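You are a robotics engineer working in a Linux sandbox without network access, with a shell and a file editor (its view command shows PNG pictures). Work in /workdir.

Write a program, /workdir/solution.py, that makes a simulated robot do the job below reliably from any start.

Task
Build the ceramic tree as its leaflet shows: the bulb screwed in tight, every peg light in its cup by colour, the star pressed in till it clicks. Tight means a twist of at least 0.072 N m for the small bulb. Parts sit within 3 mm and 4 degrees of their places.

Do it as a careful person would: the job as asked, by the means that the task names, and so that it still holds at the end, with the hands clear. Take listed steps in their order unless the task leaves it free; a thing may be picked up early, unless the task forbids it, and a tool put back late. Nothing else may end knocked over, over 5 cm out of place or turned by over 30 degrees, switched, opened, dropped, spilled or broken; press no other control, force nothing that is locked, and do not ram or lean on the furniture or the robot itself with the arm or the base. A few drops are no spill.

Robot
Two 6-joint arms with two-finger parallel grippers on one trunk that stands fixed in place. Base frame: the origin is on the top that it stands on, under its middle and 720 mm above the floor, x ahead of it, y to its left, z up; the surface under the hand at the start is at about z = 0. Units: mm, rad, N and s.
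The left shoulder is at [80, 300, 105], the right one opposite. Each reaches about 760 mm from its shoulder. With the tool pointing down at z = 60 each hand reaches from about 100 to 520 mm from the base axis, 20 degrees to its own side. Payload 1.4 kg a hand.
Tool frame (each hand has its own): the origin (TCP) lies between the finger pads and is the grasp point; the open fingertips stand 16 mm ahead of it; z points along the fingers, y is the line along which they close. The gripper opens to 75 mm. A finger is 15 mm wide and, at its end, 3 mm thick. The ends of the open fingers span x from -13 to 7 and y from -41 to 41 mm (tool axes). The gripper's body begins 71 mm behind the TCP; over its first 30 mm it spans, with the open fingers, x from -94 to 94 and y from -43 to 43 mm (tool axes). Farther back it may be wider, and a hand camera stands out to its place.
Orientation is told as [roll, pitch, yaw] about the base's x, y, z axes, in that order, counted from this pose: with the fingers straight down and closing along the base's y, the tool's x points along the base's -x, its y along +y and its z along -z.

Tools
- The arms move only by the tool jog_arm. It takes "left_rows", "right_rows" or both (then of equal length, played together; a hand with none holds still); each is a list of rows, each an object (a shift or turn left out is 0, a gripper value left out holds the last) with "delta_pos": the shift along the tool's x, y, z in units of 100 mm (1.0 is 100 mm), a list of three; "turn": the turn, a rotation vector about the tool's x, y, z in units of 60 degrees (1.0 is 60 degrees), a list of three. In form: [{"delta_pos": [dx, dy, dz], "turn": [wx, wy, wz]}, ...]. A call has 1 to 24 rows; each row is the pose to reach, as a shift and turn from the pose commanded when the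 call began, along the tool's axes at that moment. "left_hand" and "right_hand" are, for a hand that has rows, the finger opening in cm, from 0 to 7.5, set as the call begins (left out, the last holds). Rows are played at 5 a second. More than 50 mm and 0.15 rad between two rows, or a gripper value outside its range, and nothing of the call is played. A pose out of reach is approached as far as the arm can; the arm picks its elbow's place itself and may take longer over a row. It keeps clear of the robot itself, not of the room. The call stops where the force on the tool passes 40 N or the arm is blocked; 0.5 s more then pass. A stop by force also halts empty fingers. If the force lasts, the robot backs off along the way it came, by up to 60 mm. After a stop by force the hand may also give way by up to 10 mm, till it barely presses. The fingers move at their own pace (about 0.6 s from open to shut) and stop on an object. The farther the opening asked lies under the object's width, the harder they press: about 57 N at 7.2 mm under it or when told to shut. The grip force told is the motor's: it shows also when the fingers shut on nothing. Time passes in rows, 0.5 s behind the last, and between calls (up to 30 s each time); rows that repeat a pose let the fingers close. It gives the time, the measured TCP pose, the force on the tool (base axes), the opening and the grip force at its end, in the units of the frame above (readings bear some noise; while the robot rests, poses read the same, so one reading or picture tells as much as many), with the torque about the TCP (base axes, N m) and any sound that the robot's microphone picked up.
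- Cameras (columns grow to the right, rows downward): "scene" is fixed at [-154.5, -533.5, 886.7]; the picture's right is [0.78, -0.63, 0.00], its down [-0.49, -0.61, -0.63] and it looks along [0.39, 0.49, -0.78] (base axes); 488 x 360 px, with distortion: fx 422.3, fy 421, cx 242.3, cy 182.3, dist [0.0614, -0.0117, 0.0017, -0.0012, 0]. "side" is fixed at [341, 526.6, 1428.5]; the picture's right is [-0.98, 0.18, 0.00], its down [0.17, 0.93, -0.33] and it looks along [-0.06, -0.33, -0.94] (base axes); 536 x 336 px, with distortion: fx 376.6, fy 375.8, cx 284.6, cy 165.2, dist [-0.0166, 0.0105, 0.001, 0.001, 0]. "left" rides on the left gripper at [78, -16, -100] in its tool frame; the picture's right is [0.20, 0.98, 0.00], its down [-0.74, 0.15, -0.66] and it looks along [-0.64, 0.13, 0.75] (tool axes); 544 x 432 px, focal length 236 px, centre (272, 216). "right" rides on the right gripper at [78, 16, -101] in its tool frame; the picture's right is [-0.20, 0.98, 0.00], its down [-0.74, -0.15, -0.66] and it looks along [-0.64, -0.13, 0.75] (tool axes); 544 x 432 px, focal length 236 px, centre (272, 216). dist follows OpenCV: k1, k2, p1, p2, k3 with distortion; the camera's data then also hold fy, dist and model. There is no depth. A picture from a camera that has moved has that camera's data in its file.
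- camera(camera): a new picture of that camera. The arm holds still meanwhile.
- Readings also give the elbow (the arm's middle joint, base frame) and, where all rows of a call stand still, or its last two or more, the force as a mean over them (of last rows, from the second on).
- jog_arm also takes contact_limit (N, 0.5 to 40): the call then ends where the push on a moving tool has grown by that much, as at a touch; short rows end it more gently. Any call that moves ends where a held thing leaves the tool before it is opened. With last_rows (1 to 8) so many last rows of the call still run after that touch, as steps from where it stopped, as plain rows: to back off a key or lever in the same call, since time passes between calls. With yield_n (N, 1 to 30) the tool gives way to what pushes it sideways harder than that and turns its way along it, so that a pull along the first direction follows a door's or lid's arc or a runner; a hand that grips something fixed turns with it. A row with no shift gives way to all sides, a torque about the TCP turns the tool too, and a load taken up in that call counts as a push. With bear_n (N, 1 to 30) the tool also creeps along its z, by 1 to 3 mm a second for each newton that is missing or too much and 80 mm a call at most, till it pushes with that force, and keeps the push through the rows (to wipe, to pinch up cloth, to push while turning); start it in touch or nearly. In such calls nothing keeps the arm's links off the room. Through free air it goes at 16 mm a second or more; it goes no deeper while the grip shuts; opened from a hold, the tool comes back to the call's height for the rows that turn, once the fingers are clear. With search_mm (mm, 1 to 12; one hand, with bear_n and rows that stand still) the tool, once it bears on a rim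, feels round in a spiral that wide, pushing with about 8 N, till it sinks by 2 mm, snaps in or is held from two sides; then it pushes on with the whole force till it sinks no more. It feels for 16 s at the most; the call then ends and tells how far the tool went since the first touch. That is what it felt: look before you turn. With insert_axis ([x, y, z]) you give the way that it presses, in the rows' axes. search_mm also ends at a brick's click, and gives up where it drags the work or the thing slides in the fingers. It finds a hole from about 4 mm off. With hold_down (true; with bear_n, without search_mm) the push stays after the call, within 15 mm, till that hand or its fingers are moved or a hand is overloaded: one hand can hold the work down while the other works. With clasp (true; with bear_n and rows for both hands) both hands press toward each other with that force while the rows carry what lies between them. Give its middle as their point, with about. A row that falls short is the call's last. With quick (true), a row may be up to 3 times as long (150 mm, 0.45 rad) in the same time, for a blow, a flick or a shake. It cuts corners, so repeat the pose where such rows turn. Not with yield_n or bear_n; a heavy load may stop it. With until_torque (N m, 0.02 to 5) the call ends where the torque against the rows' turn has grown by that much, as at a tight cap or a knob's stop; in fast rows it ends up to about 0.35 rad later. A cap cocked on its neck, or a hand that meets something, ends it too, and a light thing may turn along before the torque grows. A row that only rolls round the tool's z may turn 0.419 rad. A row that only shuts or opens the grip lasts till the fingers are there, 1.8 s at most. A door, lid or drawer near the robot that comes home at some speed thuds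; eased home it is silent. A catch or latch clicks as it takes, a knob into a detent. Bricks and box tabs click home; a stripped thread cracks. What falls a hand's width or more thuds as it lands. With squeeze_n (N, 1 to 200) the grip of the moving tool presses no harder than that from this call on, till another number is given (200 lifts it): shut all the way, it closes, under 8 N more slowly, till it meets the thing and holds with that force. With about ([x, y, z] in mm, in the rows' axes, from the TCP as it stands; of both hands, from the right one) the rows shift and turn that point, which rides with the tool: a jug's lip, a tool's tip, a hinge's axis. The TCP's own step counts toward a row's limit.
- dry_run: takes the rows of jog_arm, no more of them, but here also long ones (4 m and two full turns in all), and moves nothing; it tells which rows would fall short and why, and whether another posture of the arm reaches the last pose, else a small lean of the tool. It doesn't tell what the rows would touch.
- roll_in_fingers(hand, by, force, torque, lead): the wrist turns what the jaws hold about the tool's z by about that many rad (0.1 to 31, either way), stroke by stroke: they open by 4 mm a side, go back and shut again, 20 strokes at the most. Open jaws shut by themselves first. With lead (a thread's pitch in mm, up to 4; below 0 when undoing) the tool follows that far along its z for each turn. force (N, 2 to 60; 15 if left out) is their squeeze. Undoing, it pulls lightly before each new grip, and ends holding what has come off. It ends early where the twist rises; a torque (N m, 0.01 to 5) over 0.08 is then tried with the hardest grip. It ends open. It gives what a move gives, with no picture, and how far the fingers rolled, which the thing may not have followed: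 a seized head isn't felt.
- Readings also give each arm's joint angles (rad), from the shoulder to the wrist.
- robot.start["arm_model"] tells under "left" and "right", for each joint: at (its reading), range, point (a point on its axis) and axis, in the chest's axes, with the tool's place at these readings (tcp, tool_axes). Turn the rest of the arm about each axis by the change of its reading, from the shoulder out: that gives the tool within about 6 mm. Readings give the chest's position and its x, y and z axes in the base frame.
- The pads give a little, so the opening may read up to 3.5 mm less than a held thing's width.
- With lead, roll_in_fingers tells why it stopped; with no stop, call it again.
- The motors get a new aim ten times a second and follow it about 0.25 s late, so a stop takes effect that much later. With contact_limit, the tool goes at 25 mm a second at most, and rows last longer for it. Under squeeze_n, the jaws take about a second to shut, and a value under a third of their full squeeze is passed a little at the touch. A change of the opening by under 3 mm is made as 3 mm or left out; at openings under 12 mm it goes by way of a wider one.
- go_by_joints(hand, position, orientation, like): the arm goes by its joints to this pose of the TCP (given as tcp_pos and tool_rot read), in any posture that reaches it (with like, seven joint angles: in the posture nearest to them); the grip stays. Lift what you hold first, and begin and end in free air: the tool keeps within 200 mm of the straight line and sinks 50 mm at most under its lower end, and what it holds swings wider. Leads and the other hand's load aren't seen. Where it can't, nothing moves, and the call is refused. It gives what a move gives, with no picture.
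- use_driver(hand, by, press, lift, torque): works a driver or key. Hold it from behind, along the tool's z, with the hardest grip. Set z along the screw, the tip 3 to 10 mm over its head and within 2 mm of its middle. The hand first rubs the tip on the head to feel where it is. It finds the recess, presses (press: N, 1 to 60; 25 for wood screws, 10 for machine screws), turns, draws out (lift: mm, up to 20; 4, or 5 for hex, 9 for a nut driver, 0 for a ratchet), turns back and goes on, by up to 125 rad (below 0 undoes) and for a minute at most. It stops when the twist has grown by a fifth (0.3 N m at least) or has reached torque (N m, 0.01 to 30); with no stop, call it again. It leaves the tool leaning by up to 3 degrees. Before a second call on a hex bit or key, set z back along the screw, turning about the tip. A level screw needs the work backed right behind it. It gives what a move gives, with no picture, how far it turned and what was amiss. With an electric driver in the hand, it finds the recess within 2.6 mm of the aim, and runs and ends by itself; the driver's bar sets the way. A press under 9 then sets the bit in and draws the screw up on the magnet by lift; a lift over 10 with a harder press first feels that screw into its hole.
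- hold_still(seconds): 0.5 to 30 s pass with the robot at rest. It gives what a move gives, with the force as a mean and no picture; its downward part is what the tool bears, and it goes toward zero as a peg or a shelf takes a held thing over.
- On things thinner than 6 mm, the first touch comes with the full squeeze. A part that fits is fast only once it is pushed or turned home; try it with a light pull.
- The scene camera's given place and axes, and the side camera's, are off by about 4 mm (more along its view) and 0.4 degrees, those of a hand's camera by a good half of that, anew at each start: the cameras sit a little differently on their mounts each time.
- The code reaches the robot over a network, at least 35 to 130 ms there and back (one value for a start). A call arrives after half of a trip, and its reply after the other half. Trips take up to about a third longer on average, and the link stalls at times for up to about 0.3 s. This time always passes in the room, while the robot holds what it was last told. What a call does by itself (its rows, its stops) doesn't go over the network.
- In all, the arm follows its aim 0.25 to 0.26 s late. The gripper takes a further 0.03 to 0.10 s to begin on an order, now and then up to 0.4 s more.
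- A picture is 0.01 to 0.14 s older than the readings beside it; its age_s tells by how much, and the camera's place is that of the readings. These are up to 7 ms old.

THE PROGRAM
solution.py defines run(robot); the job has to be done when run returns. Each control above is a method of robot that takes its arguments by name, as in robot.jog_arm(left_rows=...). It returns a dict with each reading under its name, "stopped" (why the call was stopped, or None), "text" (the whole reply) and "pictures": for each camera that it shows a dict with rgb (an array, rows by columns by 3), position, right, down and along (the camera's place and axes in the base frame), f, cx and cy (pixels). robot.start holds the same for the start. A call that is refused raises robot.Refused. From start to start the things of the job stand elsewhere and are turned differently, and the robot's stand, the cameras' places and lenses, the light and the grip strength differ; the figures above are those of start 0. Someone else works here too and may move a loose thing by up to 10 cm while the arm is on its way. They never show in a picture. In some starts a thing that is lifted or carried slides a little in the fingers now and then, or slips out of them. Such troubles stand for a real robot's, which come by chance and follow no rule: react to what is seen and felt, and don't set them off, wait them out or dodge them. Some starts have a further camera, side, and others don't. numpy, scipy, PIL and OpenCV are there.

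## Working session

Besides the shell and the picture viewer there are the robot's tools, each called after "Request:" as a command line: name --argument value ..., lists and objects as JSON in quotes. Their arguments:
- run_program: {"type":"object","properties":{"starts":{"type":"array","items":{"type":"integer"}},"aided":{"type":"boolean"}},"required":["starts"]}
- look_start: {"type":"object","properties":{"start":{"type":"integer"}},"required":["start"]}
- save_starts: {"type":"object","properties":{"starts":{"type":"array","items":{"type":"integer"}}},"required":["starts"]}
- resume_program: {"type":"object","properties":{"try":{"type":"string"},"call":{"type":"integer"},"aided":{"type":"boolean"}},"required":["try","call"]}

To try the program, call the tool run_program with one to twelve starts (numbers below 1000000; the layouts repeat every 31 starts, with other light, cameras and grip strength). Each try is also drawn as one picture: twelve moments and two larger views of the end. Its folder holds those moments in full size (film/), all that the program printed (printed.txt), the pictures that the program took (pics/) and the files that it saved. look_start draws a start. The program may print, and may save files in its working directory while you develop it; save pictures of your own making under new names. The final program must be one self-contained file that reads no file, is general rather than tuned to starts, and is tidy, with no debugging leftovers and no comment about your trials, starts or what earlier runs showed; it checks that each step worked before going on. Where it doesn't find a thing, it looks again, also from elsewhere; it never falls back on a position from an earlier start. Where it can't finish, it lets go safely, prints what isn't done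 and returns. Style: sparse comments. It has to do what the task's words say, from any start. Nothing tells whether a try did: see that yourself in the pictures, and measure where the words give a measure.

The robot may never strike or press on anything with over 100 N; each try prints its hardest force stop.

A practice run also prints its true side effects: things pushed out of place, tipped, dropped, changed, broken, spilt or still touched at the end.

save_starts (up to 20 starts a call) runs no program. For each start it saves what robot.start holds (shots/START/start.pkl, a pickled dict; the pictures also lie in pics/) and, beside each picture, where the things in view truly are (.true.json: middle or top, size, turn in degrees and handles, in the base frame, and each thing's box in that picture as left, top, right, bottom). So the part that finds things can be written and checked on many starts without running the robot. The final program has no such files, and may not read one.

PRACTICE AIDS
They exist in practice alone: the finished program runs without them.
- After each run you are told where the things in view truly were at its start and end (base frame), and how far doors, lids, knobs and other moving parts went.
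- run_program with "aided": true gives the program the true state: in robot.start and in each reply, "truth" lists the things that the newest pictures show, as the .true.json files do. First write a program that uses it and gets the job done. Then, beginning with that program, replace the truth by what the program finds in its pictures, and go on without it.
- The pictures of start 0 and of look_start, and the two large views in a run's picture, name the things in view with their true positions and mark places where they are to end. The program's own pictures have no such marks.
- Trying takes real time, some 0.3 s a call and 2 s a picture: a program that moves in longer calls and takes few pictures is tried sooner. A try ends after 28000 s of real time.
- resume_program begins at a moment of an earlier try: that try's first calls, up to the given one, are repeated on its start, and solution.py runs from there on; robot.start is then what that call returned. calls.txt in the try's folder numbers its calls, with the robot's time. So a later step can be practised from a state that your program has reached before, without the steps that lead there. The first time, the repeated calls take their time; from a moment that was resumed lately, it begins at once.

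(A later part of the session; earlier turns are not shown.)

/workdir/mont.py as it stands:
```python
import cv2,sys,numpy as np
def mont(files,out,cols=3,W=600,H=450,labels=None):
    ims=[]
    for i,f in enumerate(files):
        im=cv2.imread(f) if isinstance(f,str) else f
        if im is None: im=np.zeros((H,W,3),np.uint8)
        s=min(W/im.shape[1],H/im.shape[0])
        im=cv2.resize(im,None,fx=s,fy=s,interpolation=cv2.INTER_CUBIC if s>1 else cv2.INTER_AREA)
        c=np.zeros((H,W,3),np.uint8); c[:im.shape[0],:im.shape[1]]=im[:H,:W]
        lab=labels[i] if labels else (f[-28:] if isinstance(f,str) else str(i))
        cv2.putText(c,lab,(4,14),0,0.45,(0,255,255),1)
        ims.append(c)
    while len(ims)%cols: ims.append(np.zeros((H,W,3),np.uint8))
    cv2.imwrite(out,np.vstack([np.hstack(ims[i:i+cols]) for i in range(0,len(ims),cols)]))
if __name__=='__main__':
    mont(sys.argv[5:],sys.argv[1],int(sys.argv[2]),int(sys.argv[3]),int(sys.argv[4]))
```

View /workdir/v/a.png

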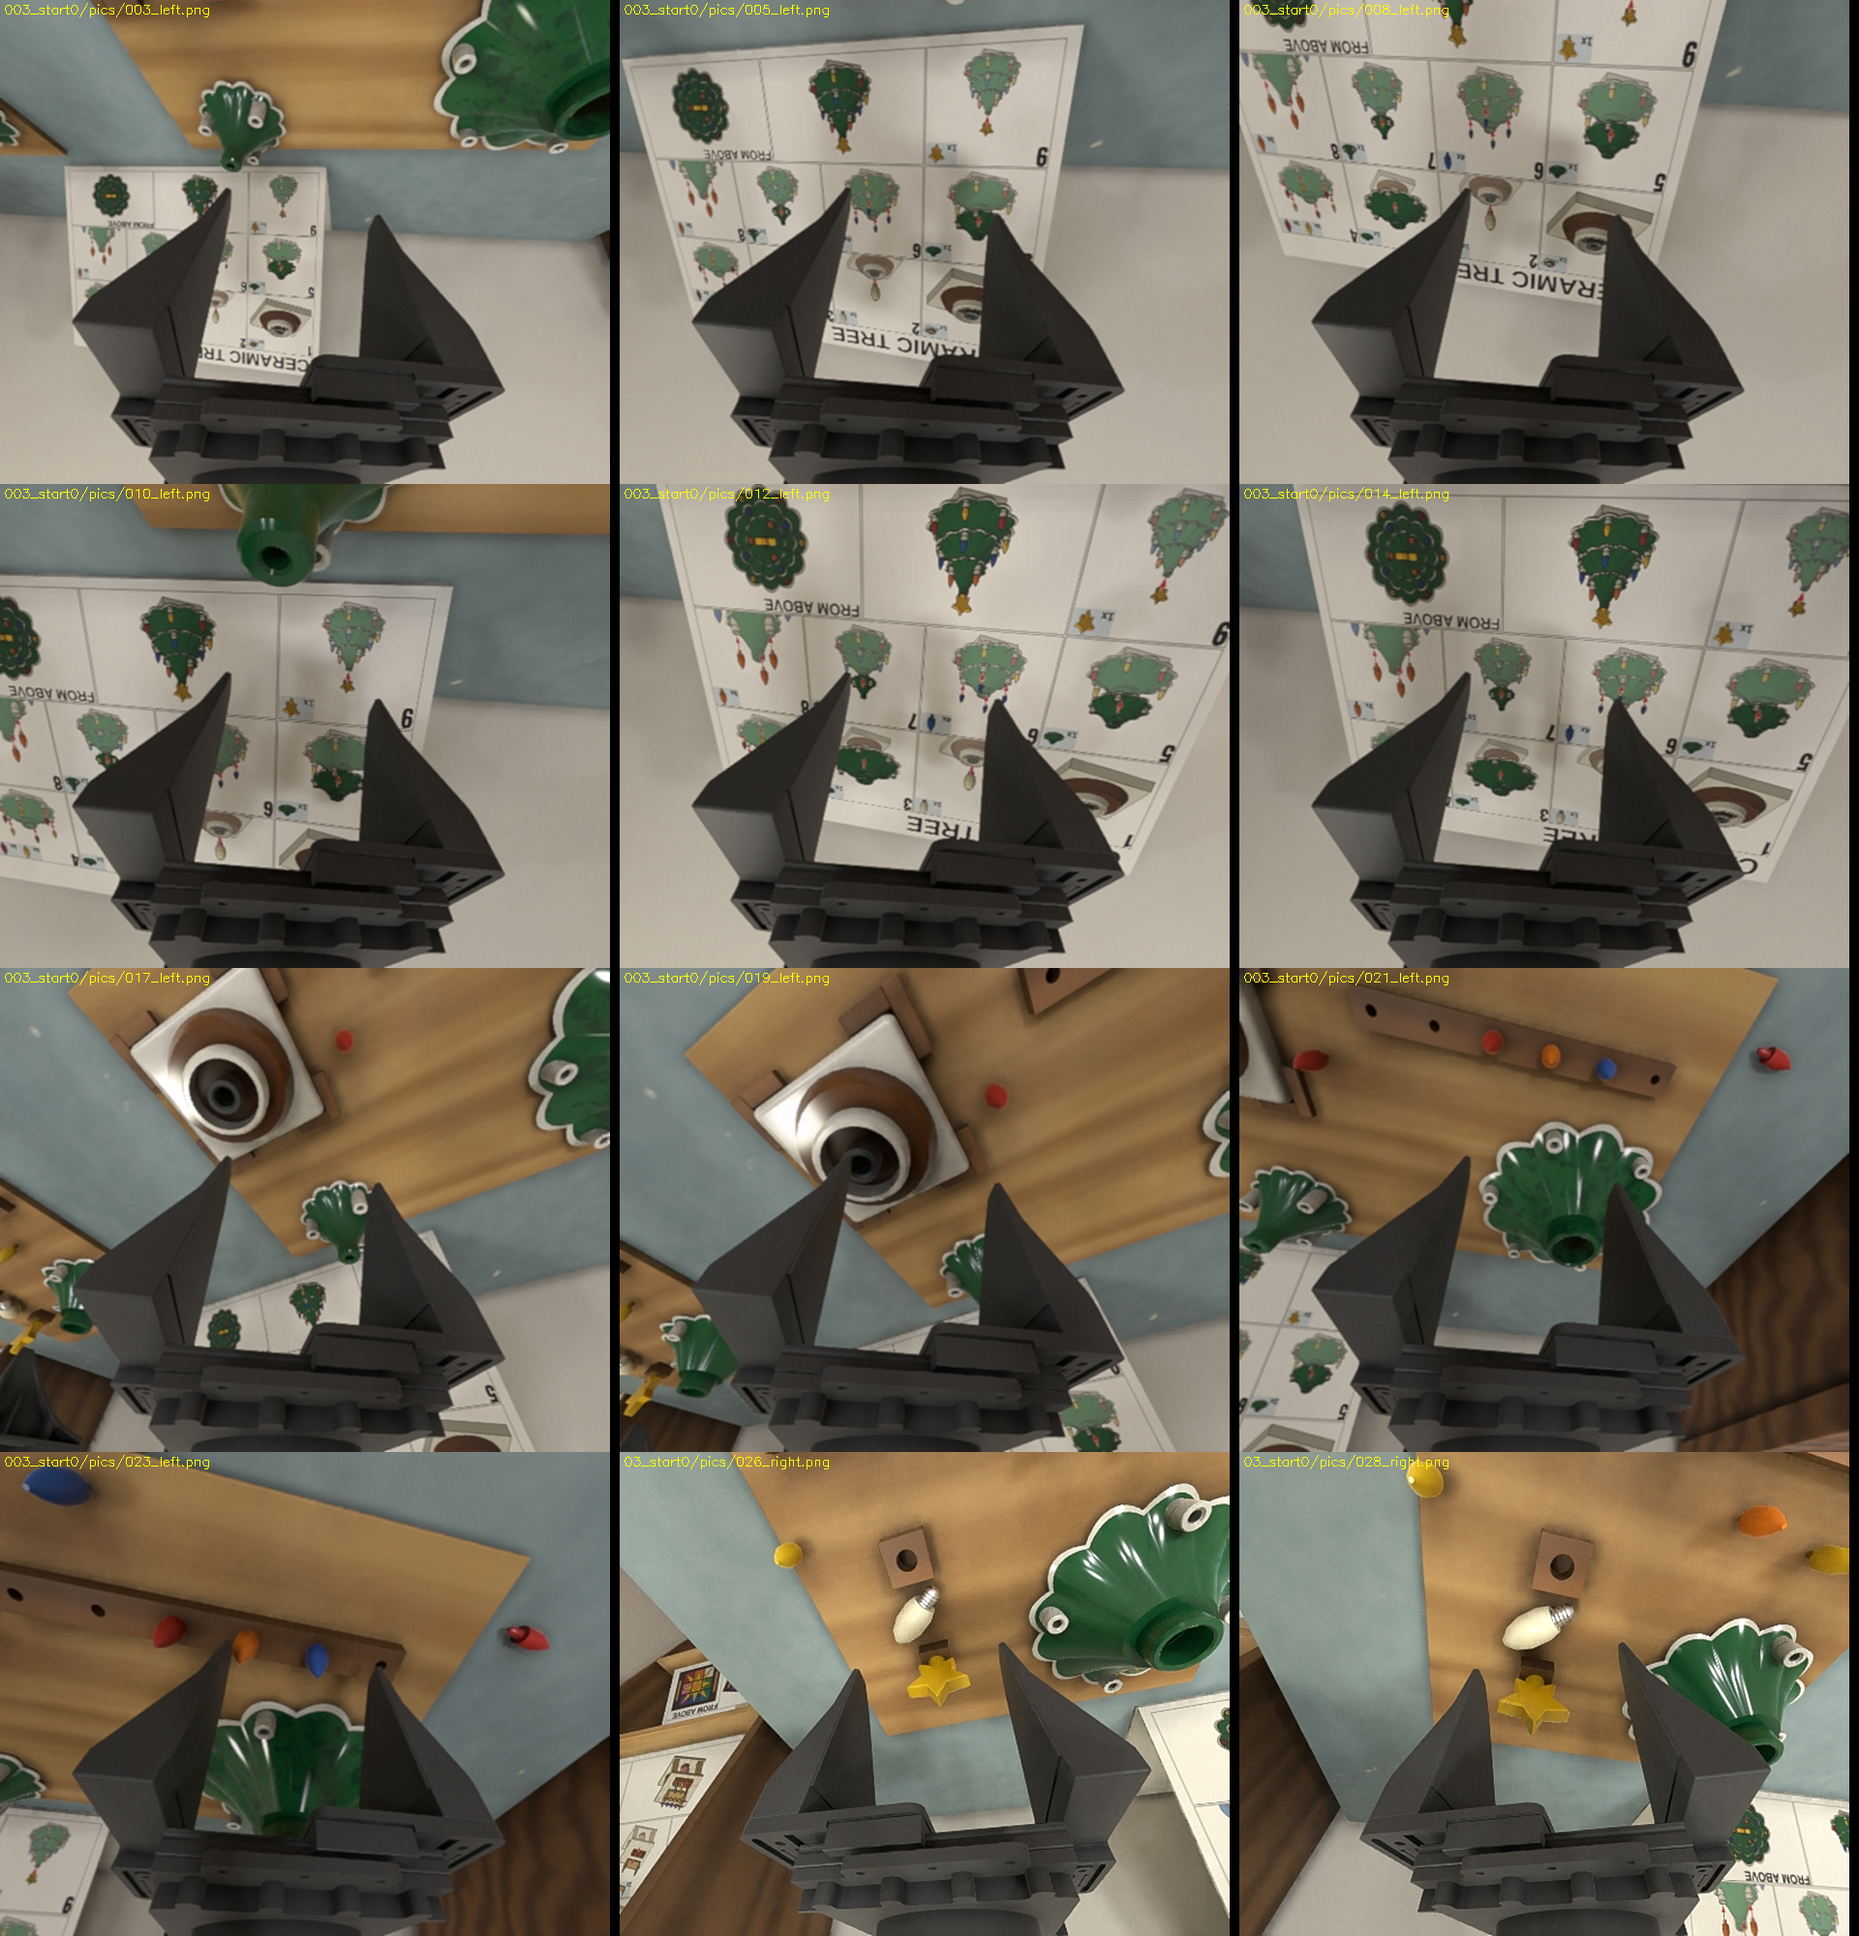

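```bash
cd /workdir; cat > base0.py <<'E'
import numpy as np, pickle, cv2
from scipy.spatial.transform import Rotation as Rot
R0=np.diag([-1.,1,-1])
def rpy2R(r): return Rot.from_euler('xyz',r).as_matrix()@R0
def R2rpy(R): return Rot.from_matrix(R@R0).as_euler('xyz')
def rv(w): return Rot.from_rotvec(w).as_matrix()
def logR(R): return Rot.from_matrix(R).as_rotvec()
IDX=[0,1,3,4,5,6]
class Kin:
    def __init__(s,start,h):
        m=start['arm_model'][h]; c=np.array(start['chest position'])
        s.P=np.array(m['point'])[IDX]+c; s.A=np.array(m['axis'])[IDX]; s.A/=np.linalg.norm(s.A,axis=1)[:,None]
        s.q0=np.array(m['at'])[IDX]; s.rng=np.array(m['range'])[IDX]
        s.T=np.array(m['tcp'])+c; s.R=Rot.from_matrix(np.array(m['tool_axes']).T).as_matrix()
    def fk(s,q,jac=False):
        R=np.eye(3);t=np.zeros(3);P=[];A=[]
        for j in range(6):
            P.append(R@s.P[j]+t);A.append(R@s.A[j])
            r=rv(s.A[j]*(q[j]-s.q0[j])); t=t+R@(s.P[j]-r@s.P[j]); R=R@r
        p=R@s.T+t
        if jac:
            A=np.array(A);P=np.array(P)
            return p,R@s.R,np.vstack([np.cross(A,p-P).T,A.T])
        return p,R@s.R
    def ik(s,p,R,q):
        q=np.array(q,float)
        for i in range(60):
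            a,b,J=s.fk(q,True); e=np.r_[p-a,logR(R@b.T)]
            if np.abs(e[:3]).max()<1e-3 and np.abs(e[3:]).max()<1e-5: return q
            d=np.linalg.solve(J,e); q+=d*min(1,0.3/np.abs(d).max())
        return None
class Arm:
    def __init__(s,robot,h):
        s.r=robot;s.h=h;s.k=Kin(robot.start,h);s.take(robot.start);s.cp,s.cR=s.p,s.R
    def take(s,r):
        h=s.h;s.last=r;s.p=np.array(r[h+'_tcp_pos']);s.R=rpy2R(r[h+'_tool_rot']);s.q=np.array(r[h+'_joint angles'])[IDX]
        s.F=np.array(r[h+'_wrist_force']);s.M=np.array(r[h+'_wrist_torque']);s.w=r[h+'_width'];s.t=r['time']
        return r
    def goj(s,p,R):
        r=s.r.go_by_joints(hand=s.h,position=list(map(float,p)),orientation=list(map(float,R2rpy(R))))
        s.cp,s.cR=np.array(p,float),R
        return s.take(r)
    def rows(s,poses):
        return [dict(delta_pos=list(map(float,s.cR.T@(p-s.cp)/100)),turn=list(map(float,logR(s.cR.T@R)/(np.pi/3)))) for p,R in poses]
    def move(s,p,R,hold=0,step=30,hand=None,**kw):
        p=np.array(p,float);w=logR(s.cR.T@R)
        n=int(max(np.linalg.norm(p-s.cp)/step,np.linalg.norm(w)/0.12))+1
        poses=[(s.cp+(p-s.cp)*k/n,s.cR@rv(w*k/n)) for k in range(1,n+1)]+[(p,R)]*hold
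        a={s.h+'_rows':s.rows(poses)}
        if hand is not None: a[s.h+'_hand']=hand/10
        r=s.r.jog_arm(**a,**kw); s.cp,s.cR=p,R
        if 'out of reach' in r['text'] or r['stopped']: print('!!',r['stopped'],[l for l in r['text'].split('\n') if 'reach' in l])
        return s.take(r)
    def pic(s):
        return s.r.camera(camera=s.h)['pictures'][s.h]
np.set_printoptions(precision=3,suppress=True,linewidth=200)
E
cat > e1.py <<'E'
def run(robot):
    L=Arm(robot,'left'); log=[]
    def rec(tag):
        qc=L.k.ik(L.cp,L.cR,L.q)
        log.append(dict(tag=tag,t=L.t,qc=qc,q=L.q,p=L.p,R=L.R,cp=L.cp,cR=L.cR,F=L.F,M=L.M))
        return qc
    r=L.goj([330,250,170],rpy2R([0,-0.35,0])); print(r['text'][:600]); qc=rec('goj'); print(qc-L.q, L.k.fk(L.q)[0]-L.p)
    for i in range(4):
        L.take(robot.hold_still(seconds=0.5)); rec('h'); print(L.t,qc-L.q)
    q0=qc.copy()
    for j in range(6):
        for d in [.1,.09,.08,.07,.06,.05,.04,.03,.02,.01,0,-.01,-.02,-.03,-.04,-.042,-.044,-.046,-.048,-.05,-.1,0]:
            q=q0.copy();q[j]+=d
            L.move(*L.k.fk(q)); rec(f'a{j}')
            if d in(.1,.0,-.04,-.05,-.1):
                L.take(robot.hold_still(seconds=1.0)); rec(f'b{j}')
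    pickle.dump(log,open('log.pkl','wb'))
E
cat base0.py e1.py > solution.py
```

```text
(no output)
```

Request:
run_program --starts '[0]'

```text
start 0: the program ran to its end; ended at 168 s after 173 calls; force stops 0; side effects: none; picture: runs/004_start0/film.png
truly, at the start (base frame, mm): large tree tier middle [409.0, 387.0, 43.0], turned -96.0 degrees; red peg light middle [240.0, 503.0, 6.0], turned 170.0 degrees; yellow peg light middle [321.0, -270.0, 27.0], turned -5.0 degrees; red peg light middle [270.0, 295.0, 29.0], turned -90.0 degrees; yellow peg light middle [275.0, -375.0, 29.0], turned -90.0 degrees; red peg light middle [308.0, 171.0, 27.0], turned 123.0 degrees; yellow peg light middle [332.0, -480.0, 27.0], turned 79.0 degrees; medium tree tier middle [431.0, -263.0, 41.0], turned 169.0 degrees; blue peg light middle [270.0, 375.0, 29.0], turned -90.0 degrees; blue peg light middle [216.0, 258.0, 27.0], turned 78.0 degrees; blue peg light middle [275.0, -335.0, 29.0], turned -90.0 degrees; small tree tier middle [464.0, 106.0, 43.0], turned 131.0 degrees; orange peg light middle [270.0, 335.0, 29.0], turned -90.0 degrees; orange peg light middle [314.0, -320.0, 27.0], turned -72.0 degrees; orange peg light middle [275.0, -415.0, 29.0], turned -90.0 degrees; small bulb middle [393.0, -416.0, 21.0], turned 31.0 degrees
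truly, at the end (base frame, mm): large tree tier middle [409.0, 387.0, 43.0], turned -96.0 degrees; red peg light middle [240.0, 503.0, 6.0], turned 170.0 degrees; yellow peg light middle [321.0, -270.0, 27.0], turned -5.0 degrees; red peg light middle [270.0, 295.0, 29.0], turned -90.0 degrees; yellow peg light middle [275.0, -375.0, 29.0], turned -90.0 degrees; red peg light middle [308.0, 171.0, 27.0], turned 123.0 degrees; yellow peg light middle [332.0, -480.0, 27.0], turned 79.0 degrees; medium tree tier middle [431.0, -263.0, 41.0], turned 169.0 degrees; blue peg light middle [270.0, 375.0, 29.0], turned -90.0 degrees; blue peg light middle [216.0, 258.0, 27.0], turned 78.0 degrees; blue peg light middle [275.0, -335.0, 29.0], turned -90.0 degrees; small tree tier middle [464.0, 106.0, 43.0], turned 131.0 degrees; orange peg light middle [270.0, 335.0, 29.0], turned -90.0 degrees; orange peg light middle [314.0, -320.0, 27.0], turned -72.0 degrees; orange peg light middle [275.0, -415.0, 29.0], turned -90.0 degrees; small bulb middle [393.0, -416.0, 21.0], turned 31.0 degrees
time: 1.1
left_tcp_pos: [324.3, 249.8, 174.4]
left_tool_rot: [-0.008, -0.325, -0.024]
left_wrist_force: [1.3, 0.7, 3.0]
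left_wrist_torque: [-0.03, 0.12, -0.1]
left_width: 75.1
left_finger_force: 0.1
left_joint angles: [0.188, -0.126, 0.0, 1.738, 1.206, 1.614, 0.155]
left_elbow: [47.0, 302.1, 366.9]
right_tcp_pos: [397.6, -294.2, 125.0]
right_tool_rot: [0.012, 0.012, -0.005]
right_wrist_force: [-0.9, 0.2, -0.4]
right_wrist_torque: [0.0, -0.02, 0.0]
right_width: 75.1
right_finger_force: 0.1
right_joint angles: [0.01, 0.443, 0.0, 1.285, 1.426, 1.559, 0.014]
right_elbow: [193.0, -299.0, 343.9]
che
[ 0.006 -0.004  0.027 -0.044  0.023  0.028] [0.408 0.25  0.718]
2.2 [ 0.004 -0.004  0.016 -0.014  0.014  0.014]
3.3 [ 0.004 -0.004  0.016 -0.014  0.014  0.014]
4.4 [ 0.004 -0.004  0.014 -0.014  0.014  0.014]
5.5 [ 0.004 -0.004  0.014 -0.014  0.014  0.014]
```

```bash
cd /workdir; ls runs/004_start0; python3 -c "import matplotlib" ; cat > an1.py <<'E'
import pickle,numpy as np
np.set_printoptions(precision=0,suppress=True,linewidth=250)
log=pickle.load(open('runs/004_start0/log.pkl','rb'))
q0=log[0]['qc']
for j in range(6):
    print('joint',j)
    print(' '.join(f"{l['tag'][0]}{(l['qc'][j]-q0[j])*1e3:.0f}:{(l['q'][j]-q0[j])*1e3:.0f}" for l in log if l['tag'][1:]==str(j)))
    print([ (l['qc']-l['q'])*1e3 for l in log if l['tag'][1:]==str(j)][-1])
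print([round(b['t']-a['t'],2) for a,b in zip(log[:20],log[1:])])
E
python3 an1.py
```

```text
calls.txt
film
film.png
log.pkl
pics
printed.txt
solution.py
joint 0
a100:90 b100:94 a90:90 a80:87 a70:77 a60:68 a50:59 a40:49 a30:38 a20:26 a10:17 a0:8 b0:7 a-10:-0 a-20:-12 a-30:-21 a-40:-32 b-40:-33 a-42:-35 a-44:-35 a-46:-39 a-48:-39 a-50:-40 b-50:-40 a-100:-89 b-100:-91 a0:-2 b-0:3
[-3. -4.  7. -7.  2.  3.]
joint 1
a100:86 b100:88 a90:88 a80:88 a70:88 a60:76 a50:67 a40:65 a30:55 a20:46 a10:37 a-0:22 b-0:22 a-10:11 a-20:3 a-30:-6 a-40:-17 b-40:-17 a-42:-17 a-44:-18 a-46:-18 a-48:-29 a-50:-29 b-50:-29 a-100:-81 b-100:-85 a-0:-6 b-0:-1
[-1.  1.  6. -7.  2.  1.]
joint 2
a100:82 b100:85 a90:85 a80:85 a70:83 a60:71 a50:61 a40:50 a30:40 a20:24 a10:22 a0:8 b0:7 a-10:5 a-20:-7 a-30:-16 a-40:-28 b-40:-28 a-42:-32 a-44:-35 a-46:-41 a-48:-41 a-50:-42 b-50:-42 a-100:-88 b-100:-91 a0:-20 b0:-20
[-3. -3. 20. -6.  0. -2.]
joint 3
a100:67 b100:89 a90:89 a80:89 a70:89 a60:81 a50:72 a40:61 a30:53 a20:42 a10:34 a-0:23 b-0:21 a-10:13 a-20:4 a-30:-5 a-40:-19 b-40:-21 a-42:-21 a-44:-21 a-46:-24 a-48:-28 a-50:-29 b-50:-29 a-100:-62 b-100:-71 a0:-19 b-0:2
[-5. -4. 18. -2.  0. -4.]
joint 4
a100:70 b100:94 a90:93 a80:93 a70:91 a60:79 a50:68 a40:58 a30:45 a20:42 a10:32 a-0:21 b-0:18 a-10:11 a-20:-2 a-30:-9 a-40:-21 b-40:-28 a-42:-28 a-44:-28 a-46:-28 a-48:-28 a-50:-28 b-50:-30 a-100:-68 b-100:-80 a-0:-28 b-0:-7
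[-3. -6. 16. -4.  7. -4.]
joint 5
a100:72 b100:96 a90:95 a80:95 a70:91 a60:86 a50:68 a40:60 a30:53 a20:42 a10:33 a0:23 b0:21 a-10:14 a-20:7 a-30:-1 a-40:-12 b-40:-15 a-42:-15 a-44:-15 a-46:-24 a-48:-24 a-50:-24 b-50:-24 a-100:-73 b-100:-82 a-0:-22 b-0:0
[-7. -6. 16. -4.  0. -0.]
[1.1, 1.1, 1.1, 1.1, 0.8, 1.5, 0.8, 0.8, 0.8, 0.8, 0.8, 0.8, 0.8, 0.8, 0.8, 0.8, 1.6, 0.7, 0.8, 0.8]Traceback (most recent call last):
  File "<string>", line 1, in <module>
    import matplotlib
ModuleNotFoundError: No module named 'matplotlib'
```

```bash
cd /workdir; python3 - <<'E'
import json
seen={}
for i in range(40):
    for o in json.load(open(f'shots/{i}/pics/000_scene.true.json'))['things']:
        if 'peg' not in o['name']:
            seen.setdefault(o['name'],set()).add((tuple(o['size']),tuple(o['foot_top_z']),o['tilt'],tuple(k for k in o if k not in('name','centre','size','yaw','tilt','foot_top_z','box'))))
for k,v in seen.items(): print(k,sorted(v)[:4])
E
cat > e2.py <<'E'
def run(robot):
    A=Arm(robot,'right')
    def look(p,rpy,n=3):
        A.move(p,rpy2R(rpy),hold=n); A.pic()
    A.move([400,-250,190],rpy2R([0,-0.5,0.2]))
    look([480,-100,200],[0,-1.0,0.3])
    look([530,-100,200],[0,-1.1,0.3])
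    look([550,-130,160],[0,-1.1,0.2])
    look([570,-130,110],[0,-1.0,0.2])
    look([575,-130,80],[0,-1.0,0.2])
    look([570,-40,100],[0,-1.0,0.2])
    look([590,-30,200],[0,-1.1,0.2])
    look([590,-130,200],[0,-1.1,0.2])
    look([600,-130,250],[0,-1.1,0.2])
    look([600,-30,250],[0,-1.1,0.3])
E
cat base0.py e2.py > solution.py
```

```text
large tree tier [((194.0, 194.0, 66.0), (10.0, 76.0), 0, ())]
medium tree tier [((144.0, 144.0, 62.0), (-1.0, 79.0), 7, ()), ((144.0, 144.0, 62.0), (10.0, 72.0), 0, ())]
small tree tier [((94.0, 94.0, 66.0), (-2.0, 81.0), 8, ()), ((94.0, 94.0, 66.0), (-1.0, 80.0), 9, ()), ((94.0, 94.0, 66.0), (-1.0, 81.0), 9, ()), ((94.0, 94.0, 66.0), (0.0, 66.0), 0, ())]
small bulb [((22.0, 22.0, 50.0), (5.0, 37.0), 94, ()), ((22.0, 22.0, 50.0), (9.0, 33.0), 90, ()), ((22.0, 22.0, 50.0), (12.0, 62.0), 0, ())]
yellow star [((48.0, 13.0, 61.0), (12.0, 73.0), 0, ())]
tree work board [((450.0, 310.0, 21.0), (0.0, 21.0), 0, ())]
tree parts board [((300.0, 300.0, 25.0), (0.0, 25.0), 0, ())]
tree stand [((104.0, 104.0, 46.0), (10.0, 56.0), 0, ())]
tree leaflet [((420.0, 193.0, 265.0), (0.0, 265.0), 0, ())]
```

```bash
cd /workdir; cat > e2.py <<'E'
def run(robot):
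    A=Arm(robot,'right')
    def look(y,z,pitch=-1.15,yaw=0.25,n=4,gap=38):
        x=543+0.364*z-gap
        A.move([x,y,z],rpy2R([0,pitch,yaw]),hold=n); A.pic()
    A.move([400,-230,200],rpy2R([0,-0.5,0.2]))
    A.move([480,-130,200],rpy2R([0,-1.0,0.2]))
    look(-100,200,gap=90)
    for z in (290,220,130):
        for y in ((-120,-20,70,150) if z!=220 else (150,70,-20,-120))[:4 if z>130 else 2]:
            look(y,z,yaw=0.25 if y<0 else 0.4, pitch=-1.15 if z>150 else -1.0)
    look(-120,105,pitch=-0.9);look(-20,105,pitch=-0.9)
E
cat base0.py e2.py > solution.py
```

```text
(no output)
```

Request:
run_program --starts '[0]' --aided true

```text
start 0: the program ran to its end; ended at 30 s after 28 calls; force stops 0; side effects: none; picture: runs/005_start0/film.png
truly, at the start (base frame, mm): large tree tier middle [409.0, 387.0, 43.0], turned -96.0 degrees; red peg light middle [240.0, 503.0, 6.0], turned 170.0 degrees; yellow peg light middle [321.0, -270.0, 27.0], turned -5.0 degrees; red peg light middle [270.0, 295.0, 29.0], turned -90.0 degrees; yellow peg light middle [275.0, -375.0, 29.0], turned -90.0 degrees; red peg light middle [308.0, 171.0, 27.0], turned 123.0 degrees; yellow peg light middle [332.0, -480.0, 27.0], turned 79.0 degrees; medium tree tier middle [431.0, -263.0, 41.0], turned 169.0 degrees; blue peg light middle [270.0, 375.0, 29.0], turned -90.0 degrees; blue peg light middle [216.0, 258.0, 27.0], turned 78.0 degrees; blue peg light middle [275.0, -335.0, 29.0], turned -90.0 degrees; small tree tier middle [464.0, 106.0, 43.0], turned 131.0 degrees; orange peg light middle [270.0, 335.0, 29.0], turned -90.0 degrees; orange peg light middle [314.0, -320.0, 27.0], turned -72.0 degrees; orange peg light middle [275.0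, -415.0, 29.0], turned -90.0 degrees; small bulb middle [393.0, -416.0, 21.0], turned 31.0 degrees
truly, at the end (base frame, mm): large tree tier middle [409.0, 387.0, 43.0], turned -96.0 degrees; red peg light middle [240.0, 503.0, 6.0], turned 170.0 degrees; yellow peg light middle [321.0, -270.0, 27.0], turned -5.0 degrees; red peg light middle [270.0, 295.0, 29.0], turned -90.0 degrees; yellow peg light middle [275.0, -375.0, 29.0], turned -90.0 degrees; red peg light middle [308.0, 171.0, 27.0], turned 123.0 degrees; yellow peg light middle [332.0, -480.0, 27.0], turned 79.0 degrees; medium tree tier middle [431.0, -263.0, 41.0], turned 169.0 degrees; blue peg light middle [270.0, 375.0, 29.0], turned -90.0 degrees; blue peg light middle [216.0, 258.0, 27.0], turned 78.0 degrees; blue peg light middle [275.0, -335.0, 29.0], turned -90.0 degrees; small tree tier middle [464.0, 106.0, 43.0], turned 131.0 degrees; orange peg light middle [270.0, 335.0, 29.0], turned -90.0 degrees; orange peg light middle [314.0, -320.0, 27.0], turned -72.0 degrees; orange peg light middle [275.0, -415.0, 29.0], turned -90.0 degrees; small bulb middle [393.0, -416.0, 21.0], turned 31.0 degrees
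!! None ['right hand out of reach, approached as far as the arm can: row 1 (row 1: the arm is stretched; short by 17.0 mm and 0.035 rad)']
!! None ['right hand out of reach, approached as far as the arm can: row 1 (row 1: the arm is stretched; short by 25.0 mm and 0.0 rad)']
```

```bash
cd /workdir; python3 - <<'E'
import glob,cv2
from mont import mont
fs=sorted(glob.glob('runs/005_start0/pics/0*_right.png'))[1:]
mont([cv2.imread(f)[:250][::-1,::-1].copy() for f in fs],'v/a.png',3,544,250,[f[-13:] for f in fs])
E
```

```text
(no output)
```

View /workdir/v/a.png

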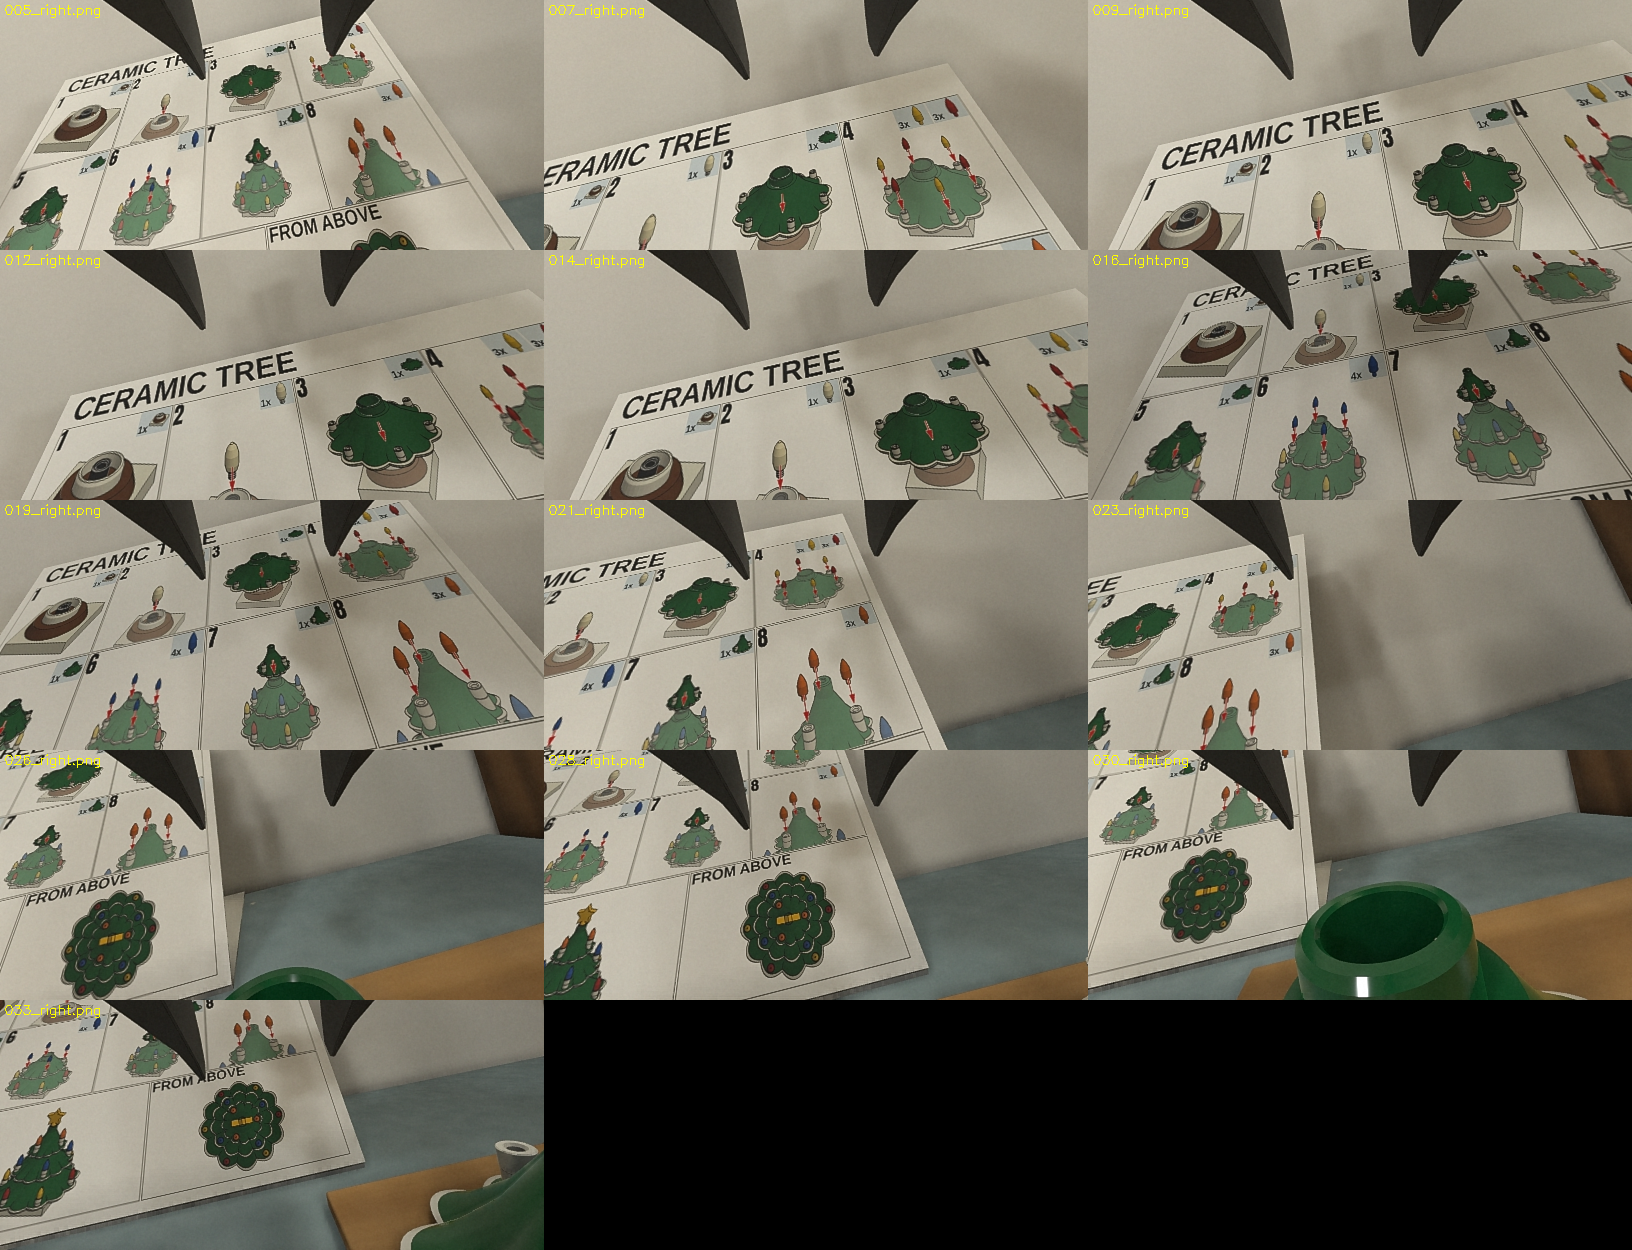

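```bash
cd /workdir; cat > rect.py <<'E'
import cv2,json,numpy as np
from scipy.optimize import least_squares
from scipy.spatial.transform import Rotation as Rot
def cam(f):
    j=json.load(open(f[:-3]+'json')); return np.array(j['position']),np.array([j['right'],j['down'],j['along']]).T,j['f'],j['cx'],j['cy']
def rect(f,y0,y1,s0,s1,sc=5,dw=(0,0,0)):
    p,R,fo,cx,cy=cam(f); im=cv2.imread(f); R=Rot.from_rotvec(dw).as_matrix()@R
    ys=np.arange(y0,y1,-1/sc); ss=np.arange(s1,s0,-1/sc)
    Y,S=np.meshgrid(ys,ss); a=np.radians(20)
    X=np.stack([546+S*np.sin(a),Y,S*np.cos(a)],-1)
    c=(X-p)@R
    return cv2.remap(im,(cx-.5+fo*c[...,0]/c[...,2]).astype('f4'),(cy-.5+fo*c[...,1]/c[...,2]).astype('f4'),cv2.INTER_LANCZOS4)
if __name__=='__main__':
    d='runs/005_start0/pics/'
    a=rect(d+'028_right.png',-10,-170,-15,115,6)
    b=rect(d+'033_right.png',110,-50,-15,115,6)
    c=rect(d+'007_right.png',40,-170,170,270,4.572)
    e=rect(d+'016_right.png',200,-10,70,170,4.572)
    cv2.imwrite('v/a.png',np.vstack([np.hstack([a,b]),np.hstack([c[:,:960],e[:,:960]])]))
E
python3 rect.py
```

```text
(no output)
```

View /workdir/v/a.png

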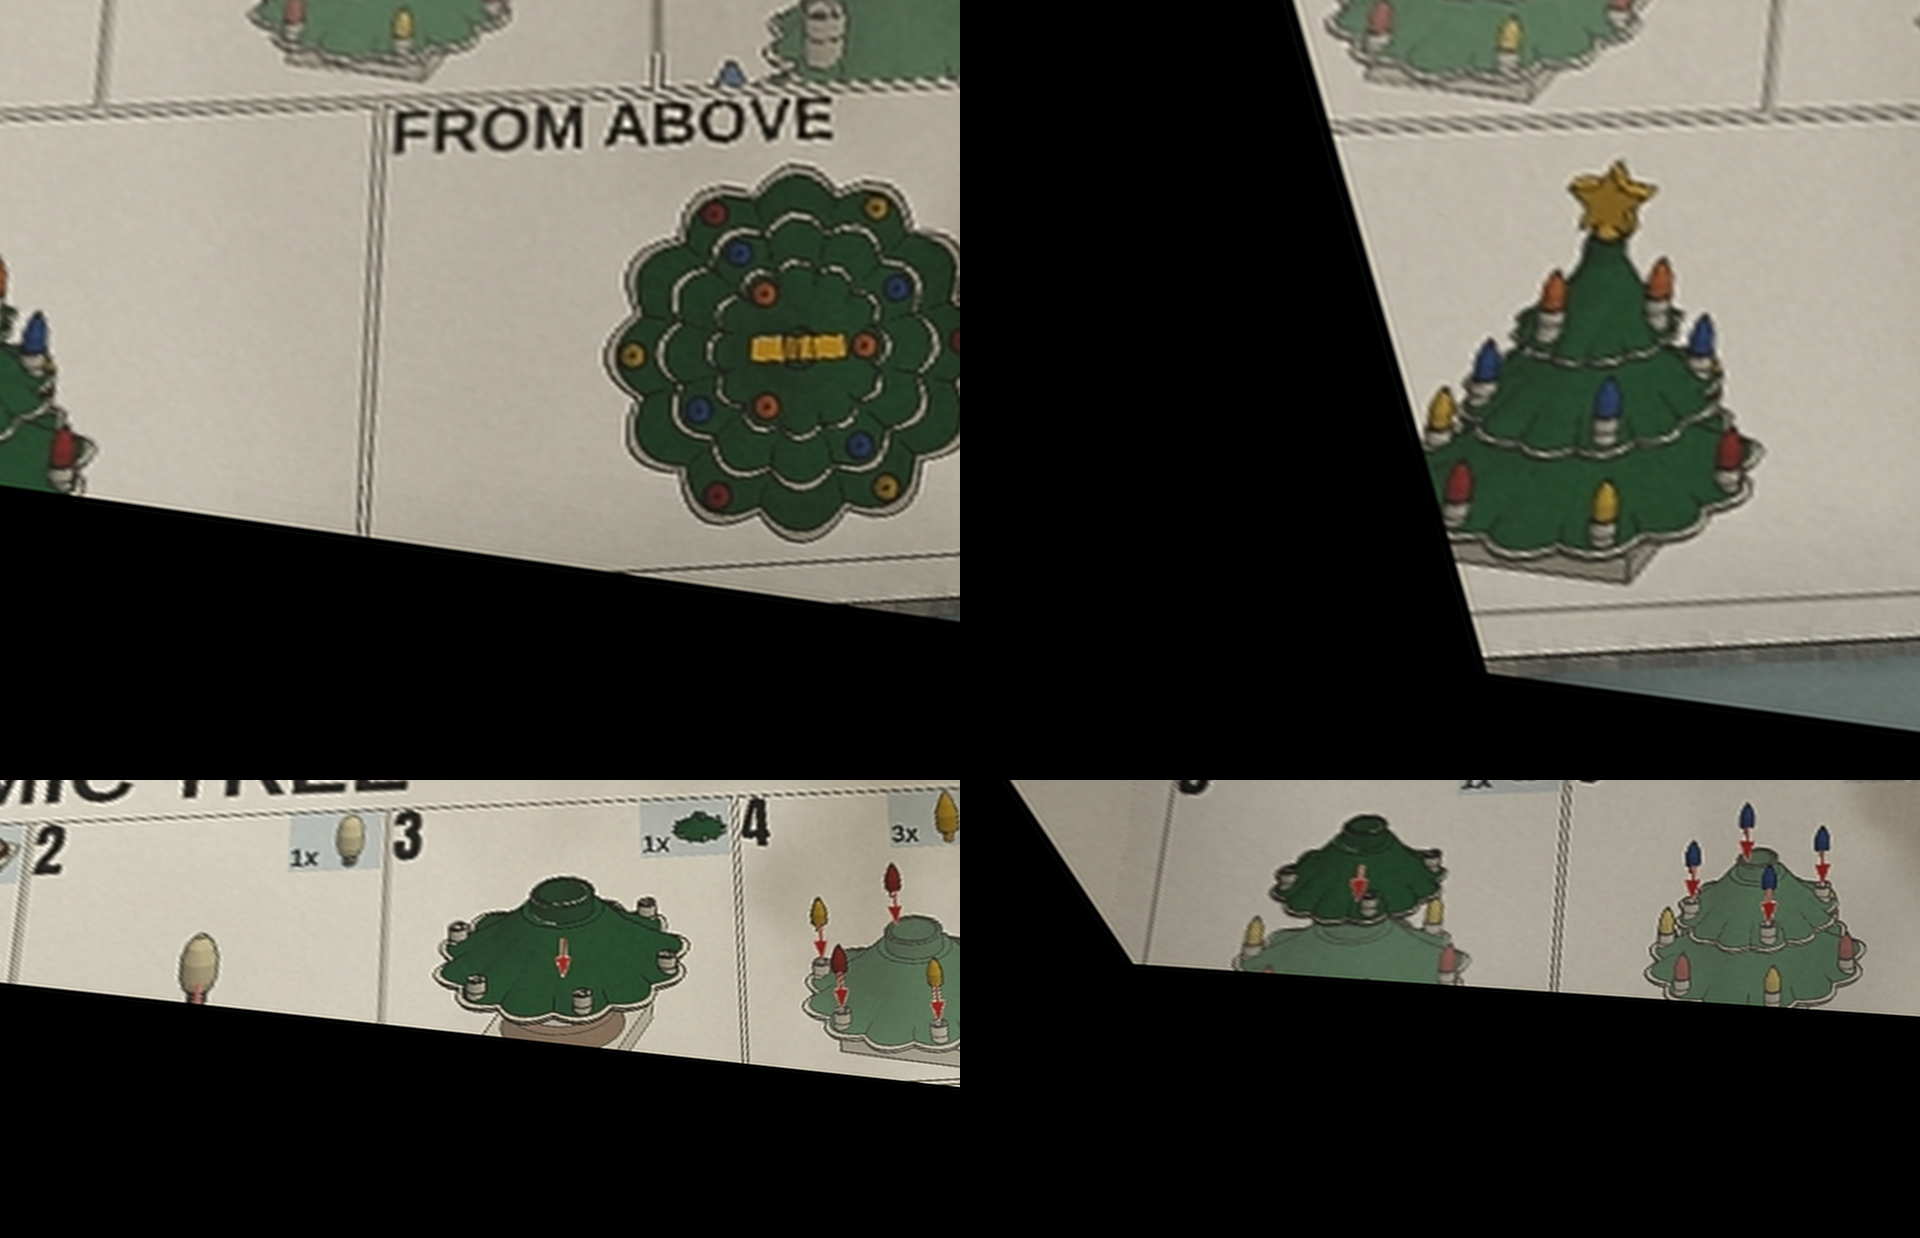

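```bash
cd /workdir; python3 - <<'E'
import glob,cv2
from mont import mont
fs=[f'shots/{i}/pics/000_right.png' for i in range(1,21)]
mont([cv2.imread(f)[:260] for f in fs],'v/a.png',4,460,220,[f[6:8] for f in fs])
E
```

```text
(no output)
```

View /workdir/v/a.png

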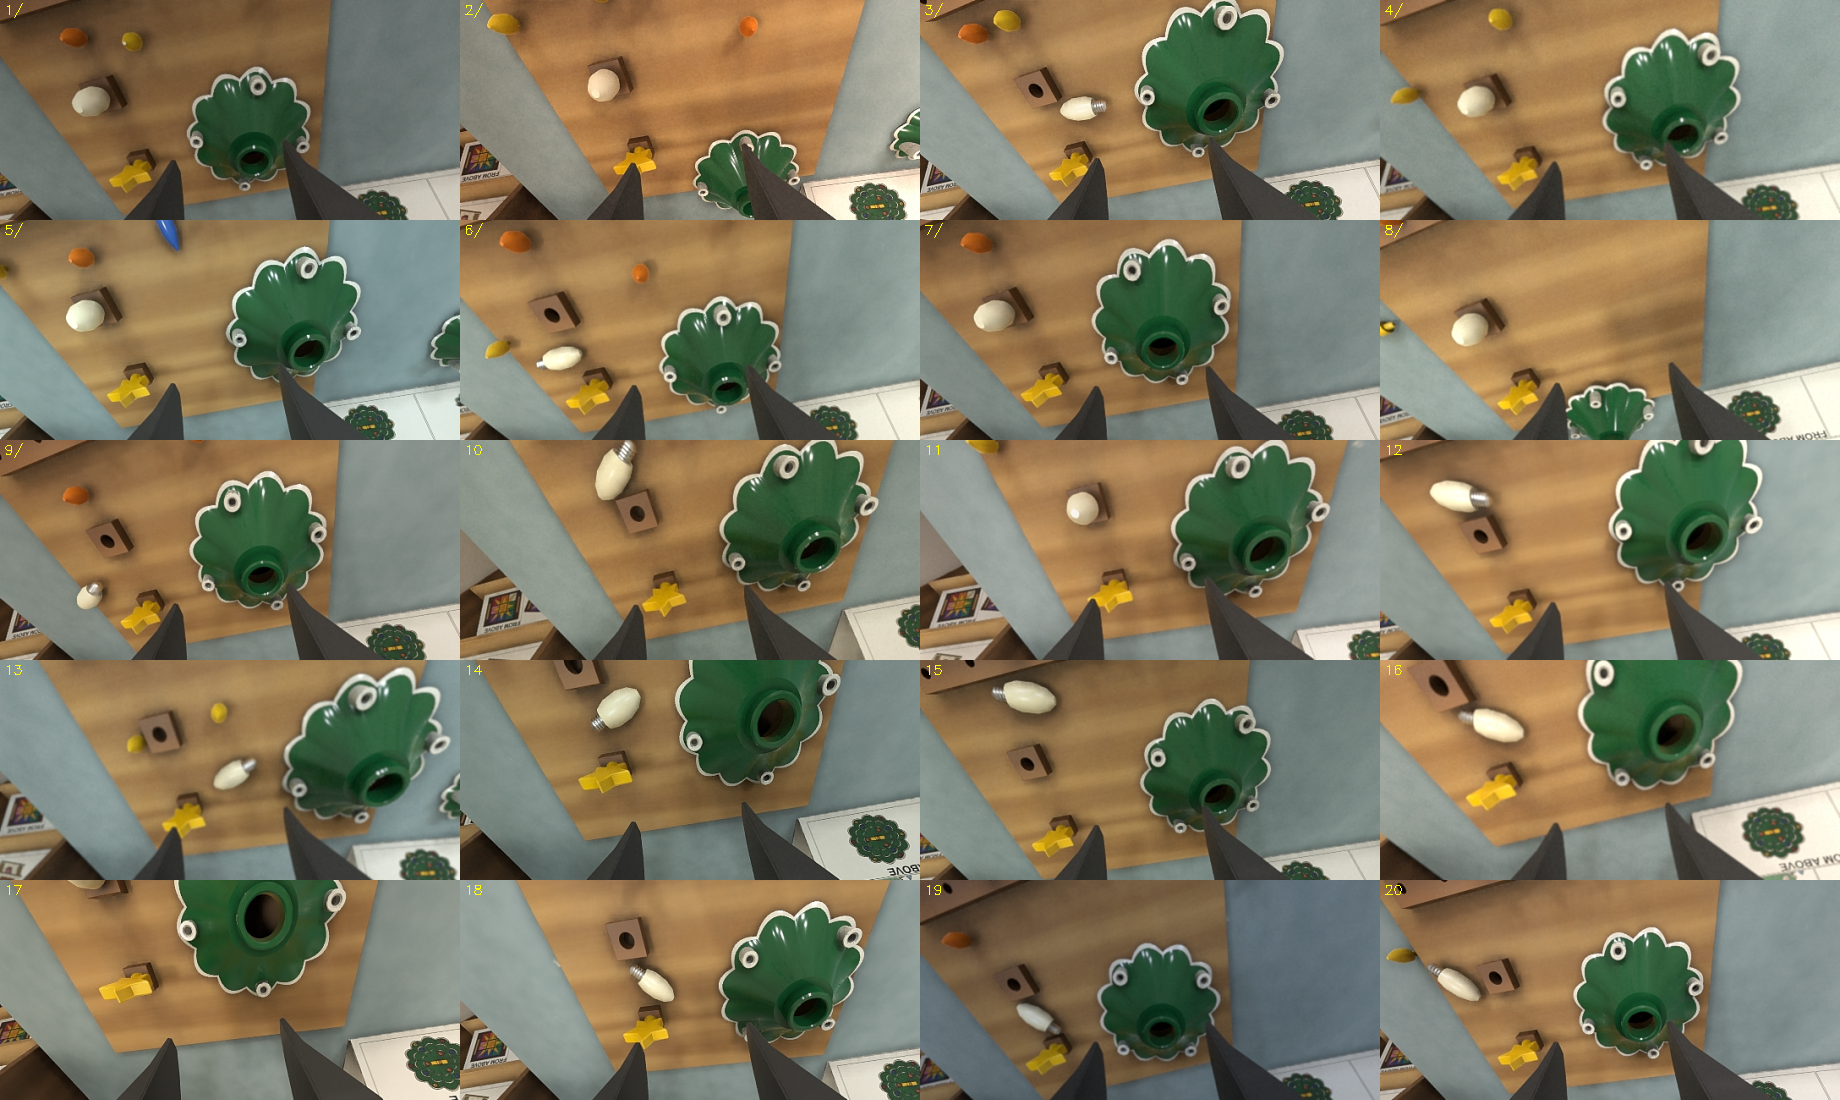

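```bash
cd /workdir; cat > e3.py <<'E'
def run(robot):
    rng=np.random.default_rng(1); log=[]
    for h,sg in (('left',1),('right',-1)):
        A=Arm(robot,h)
        A.goj([340,sg*290,180],rpy2R([0,-0.35,0]))
        n=0
        while n<36:
            c=np.array([rng.uniform(250,450),rng.uniform(60,430) if sg>0 else rng.uniform(-460,-200),10])
            yaw=rng.uniform(-1.6,1.6)
            R=rv([0,0,yaw])@rv([rng.uniform(-.6,.6),rng.uniform(-.7,.6),0])@R0
            d=R@np.array([-0.3,0,0.95])
            if d[2]>-0.6: continue
            cam=c-d*rng.uniform(200,330)
            p=cam-R@np.array([78,0,-100])
            if p[2]<125 or cam[2]<150 or p[0]>490 or p[0]<180 or sg*p[1]<60 or sg*p[1]>500 or cam[0]>520: continue
            w=logR(A.cR.T@R); q=A.q; ok=True
            for u in np.linspace(0,1,12)[1:]:
                q=A.k.ik(A.cp+(p-A.cp)*u,A.cR@rv(w*u),q)
                if q is None or (q<A.k.rng[:,0]+.05).any() or (q>A.k.rng[:,1]-.05).any() or q[2]<0.5: ok=False;break
            if not ok or np.linalg.norm(w)>2.0: continue
            A.move(p,R,hold=5); A.take(robot.hold_still(seconds=0.6)); pic=A.pic()
            log.append(dict(h=h,q=A.q,qc=q,p=A.p,R=A.R,F=A.F,M=A.M,pic=pic)); n+=1
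        A.goj([300,sg*330,180],rpy2R([0,-0.35,0]))
    pickle.dump(dict(log=log,start=robot.start),open('log.pkl','wb'))
E
cat base0.py e3.py > solution.py
```

```text
(no output)
```

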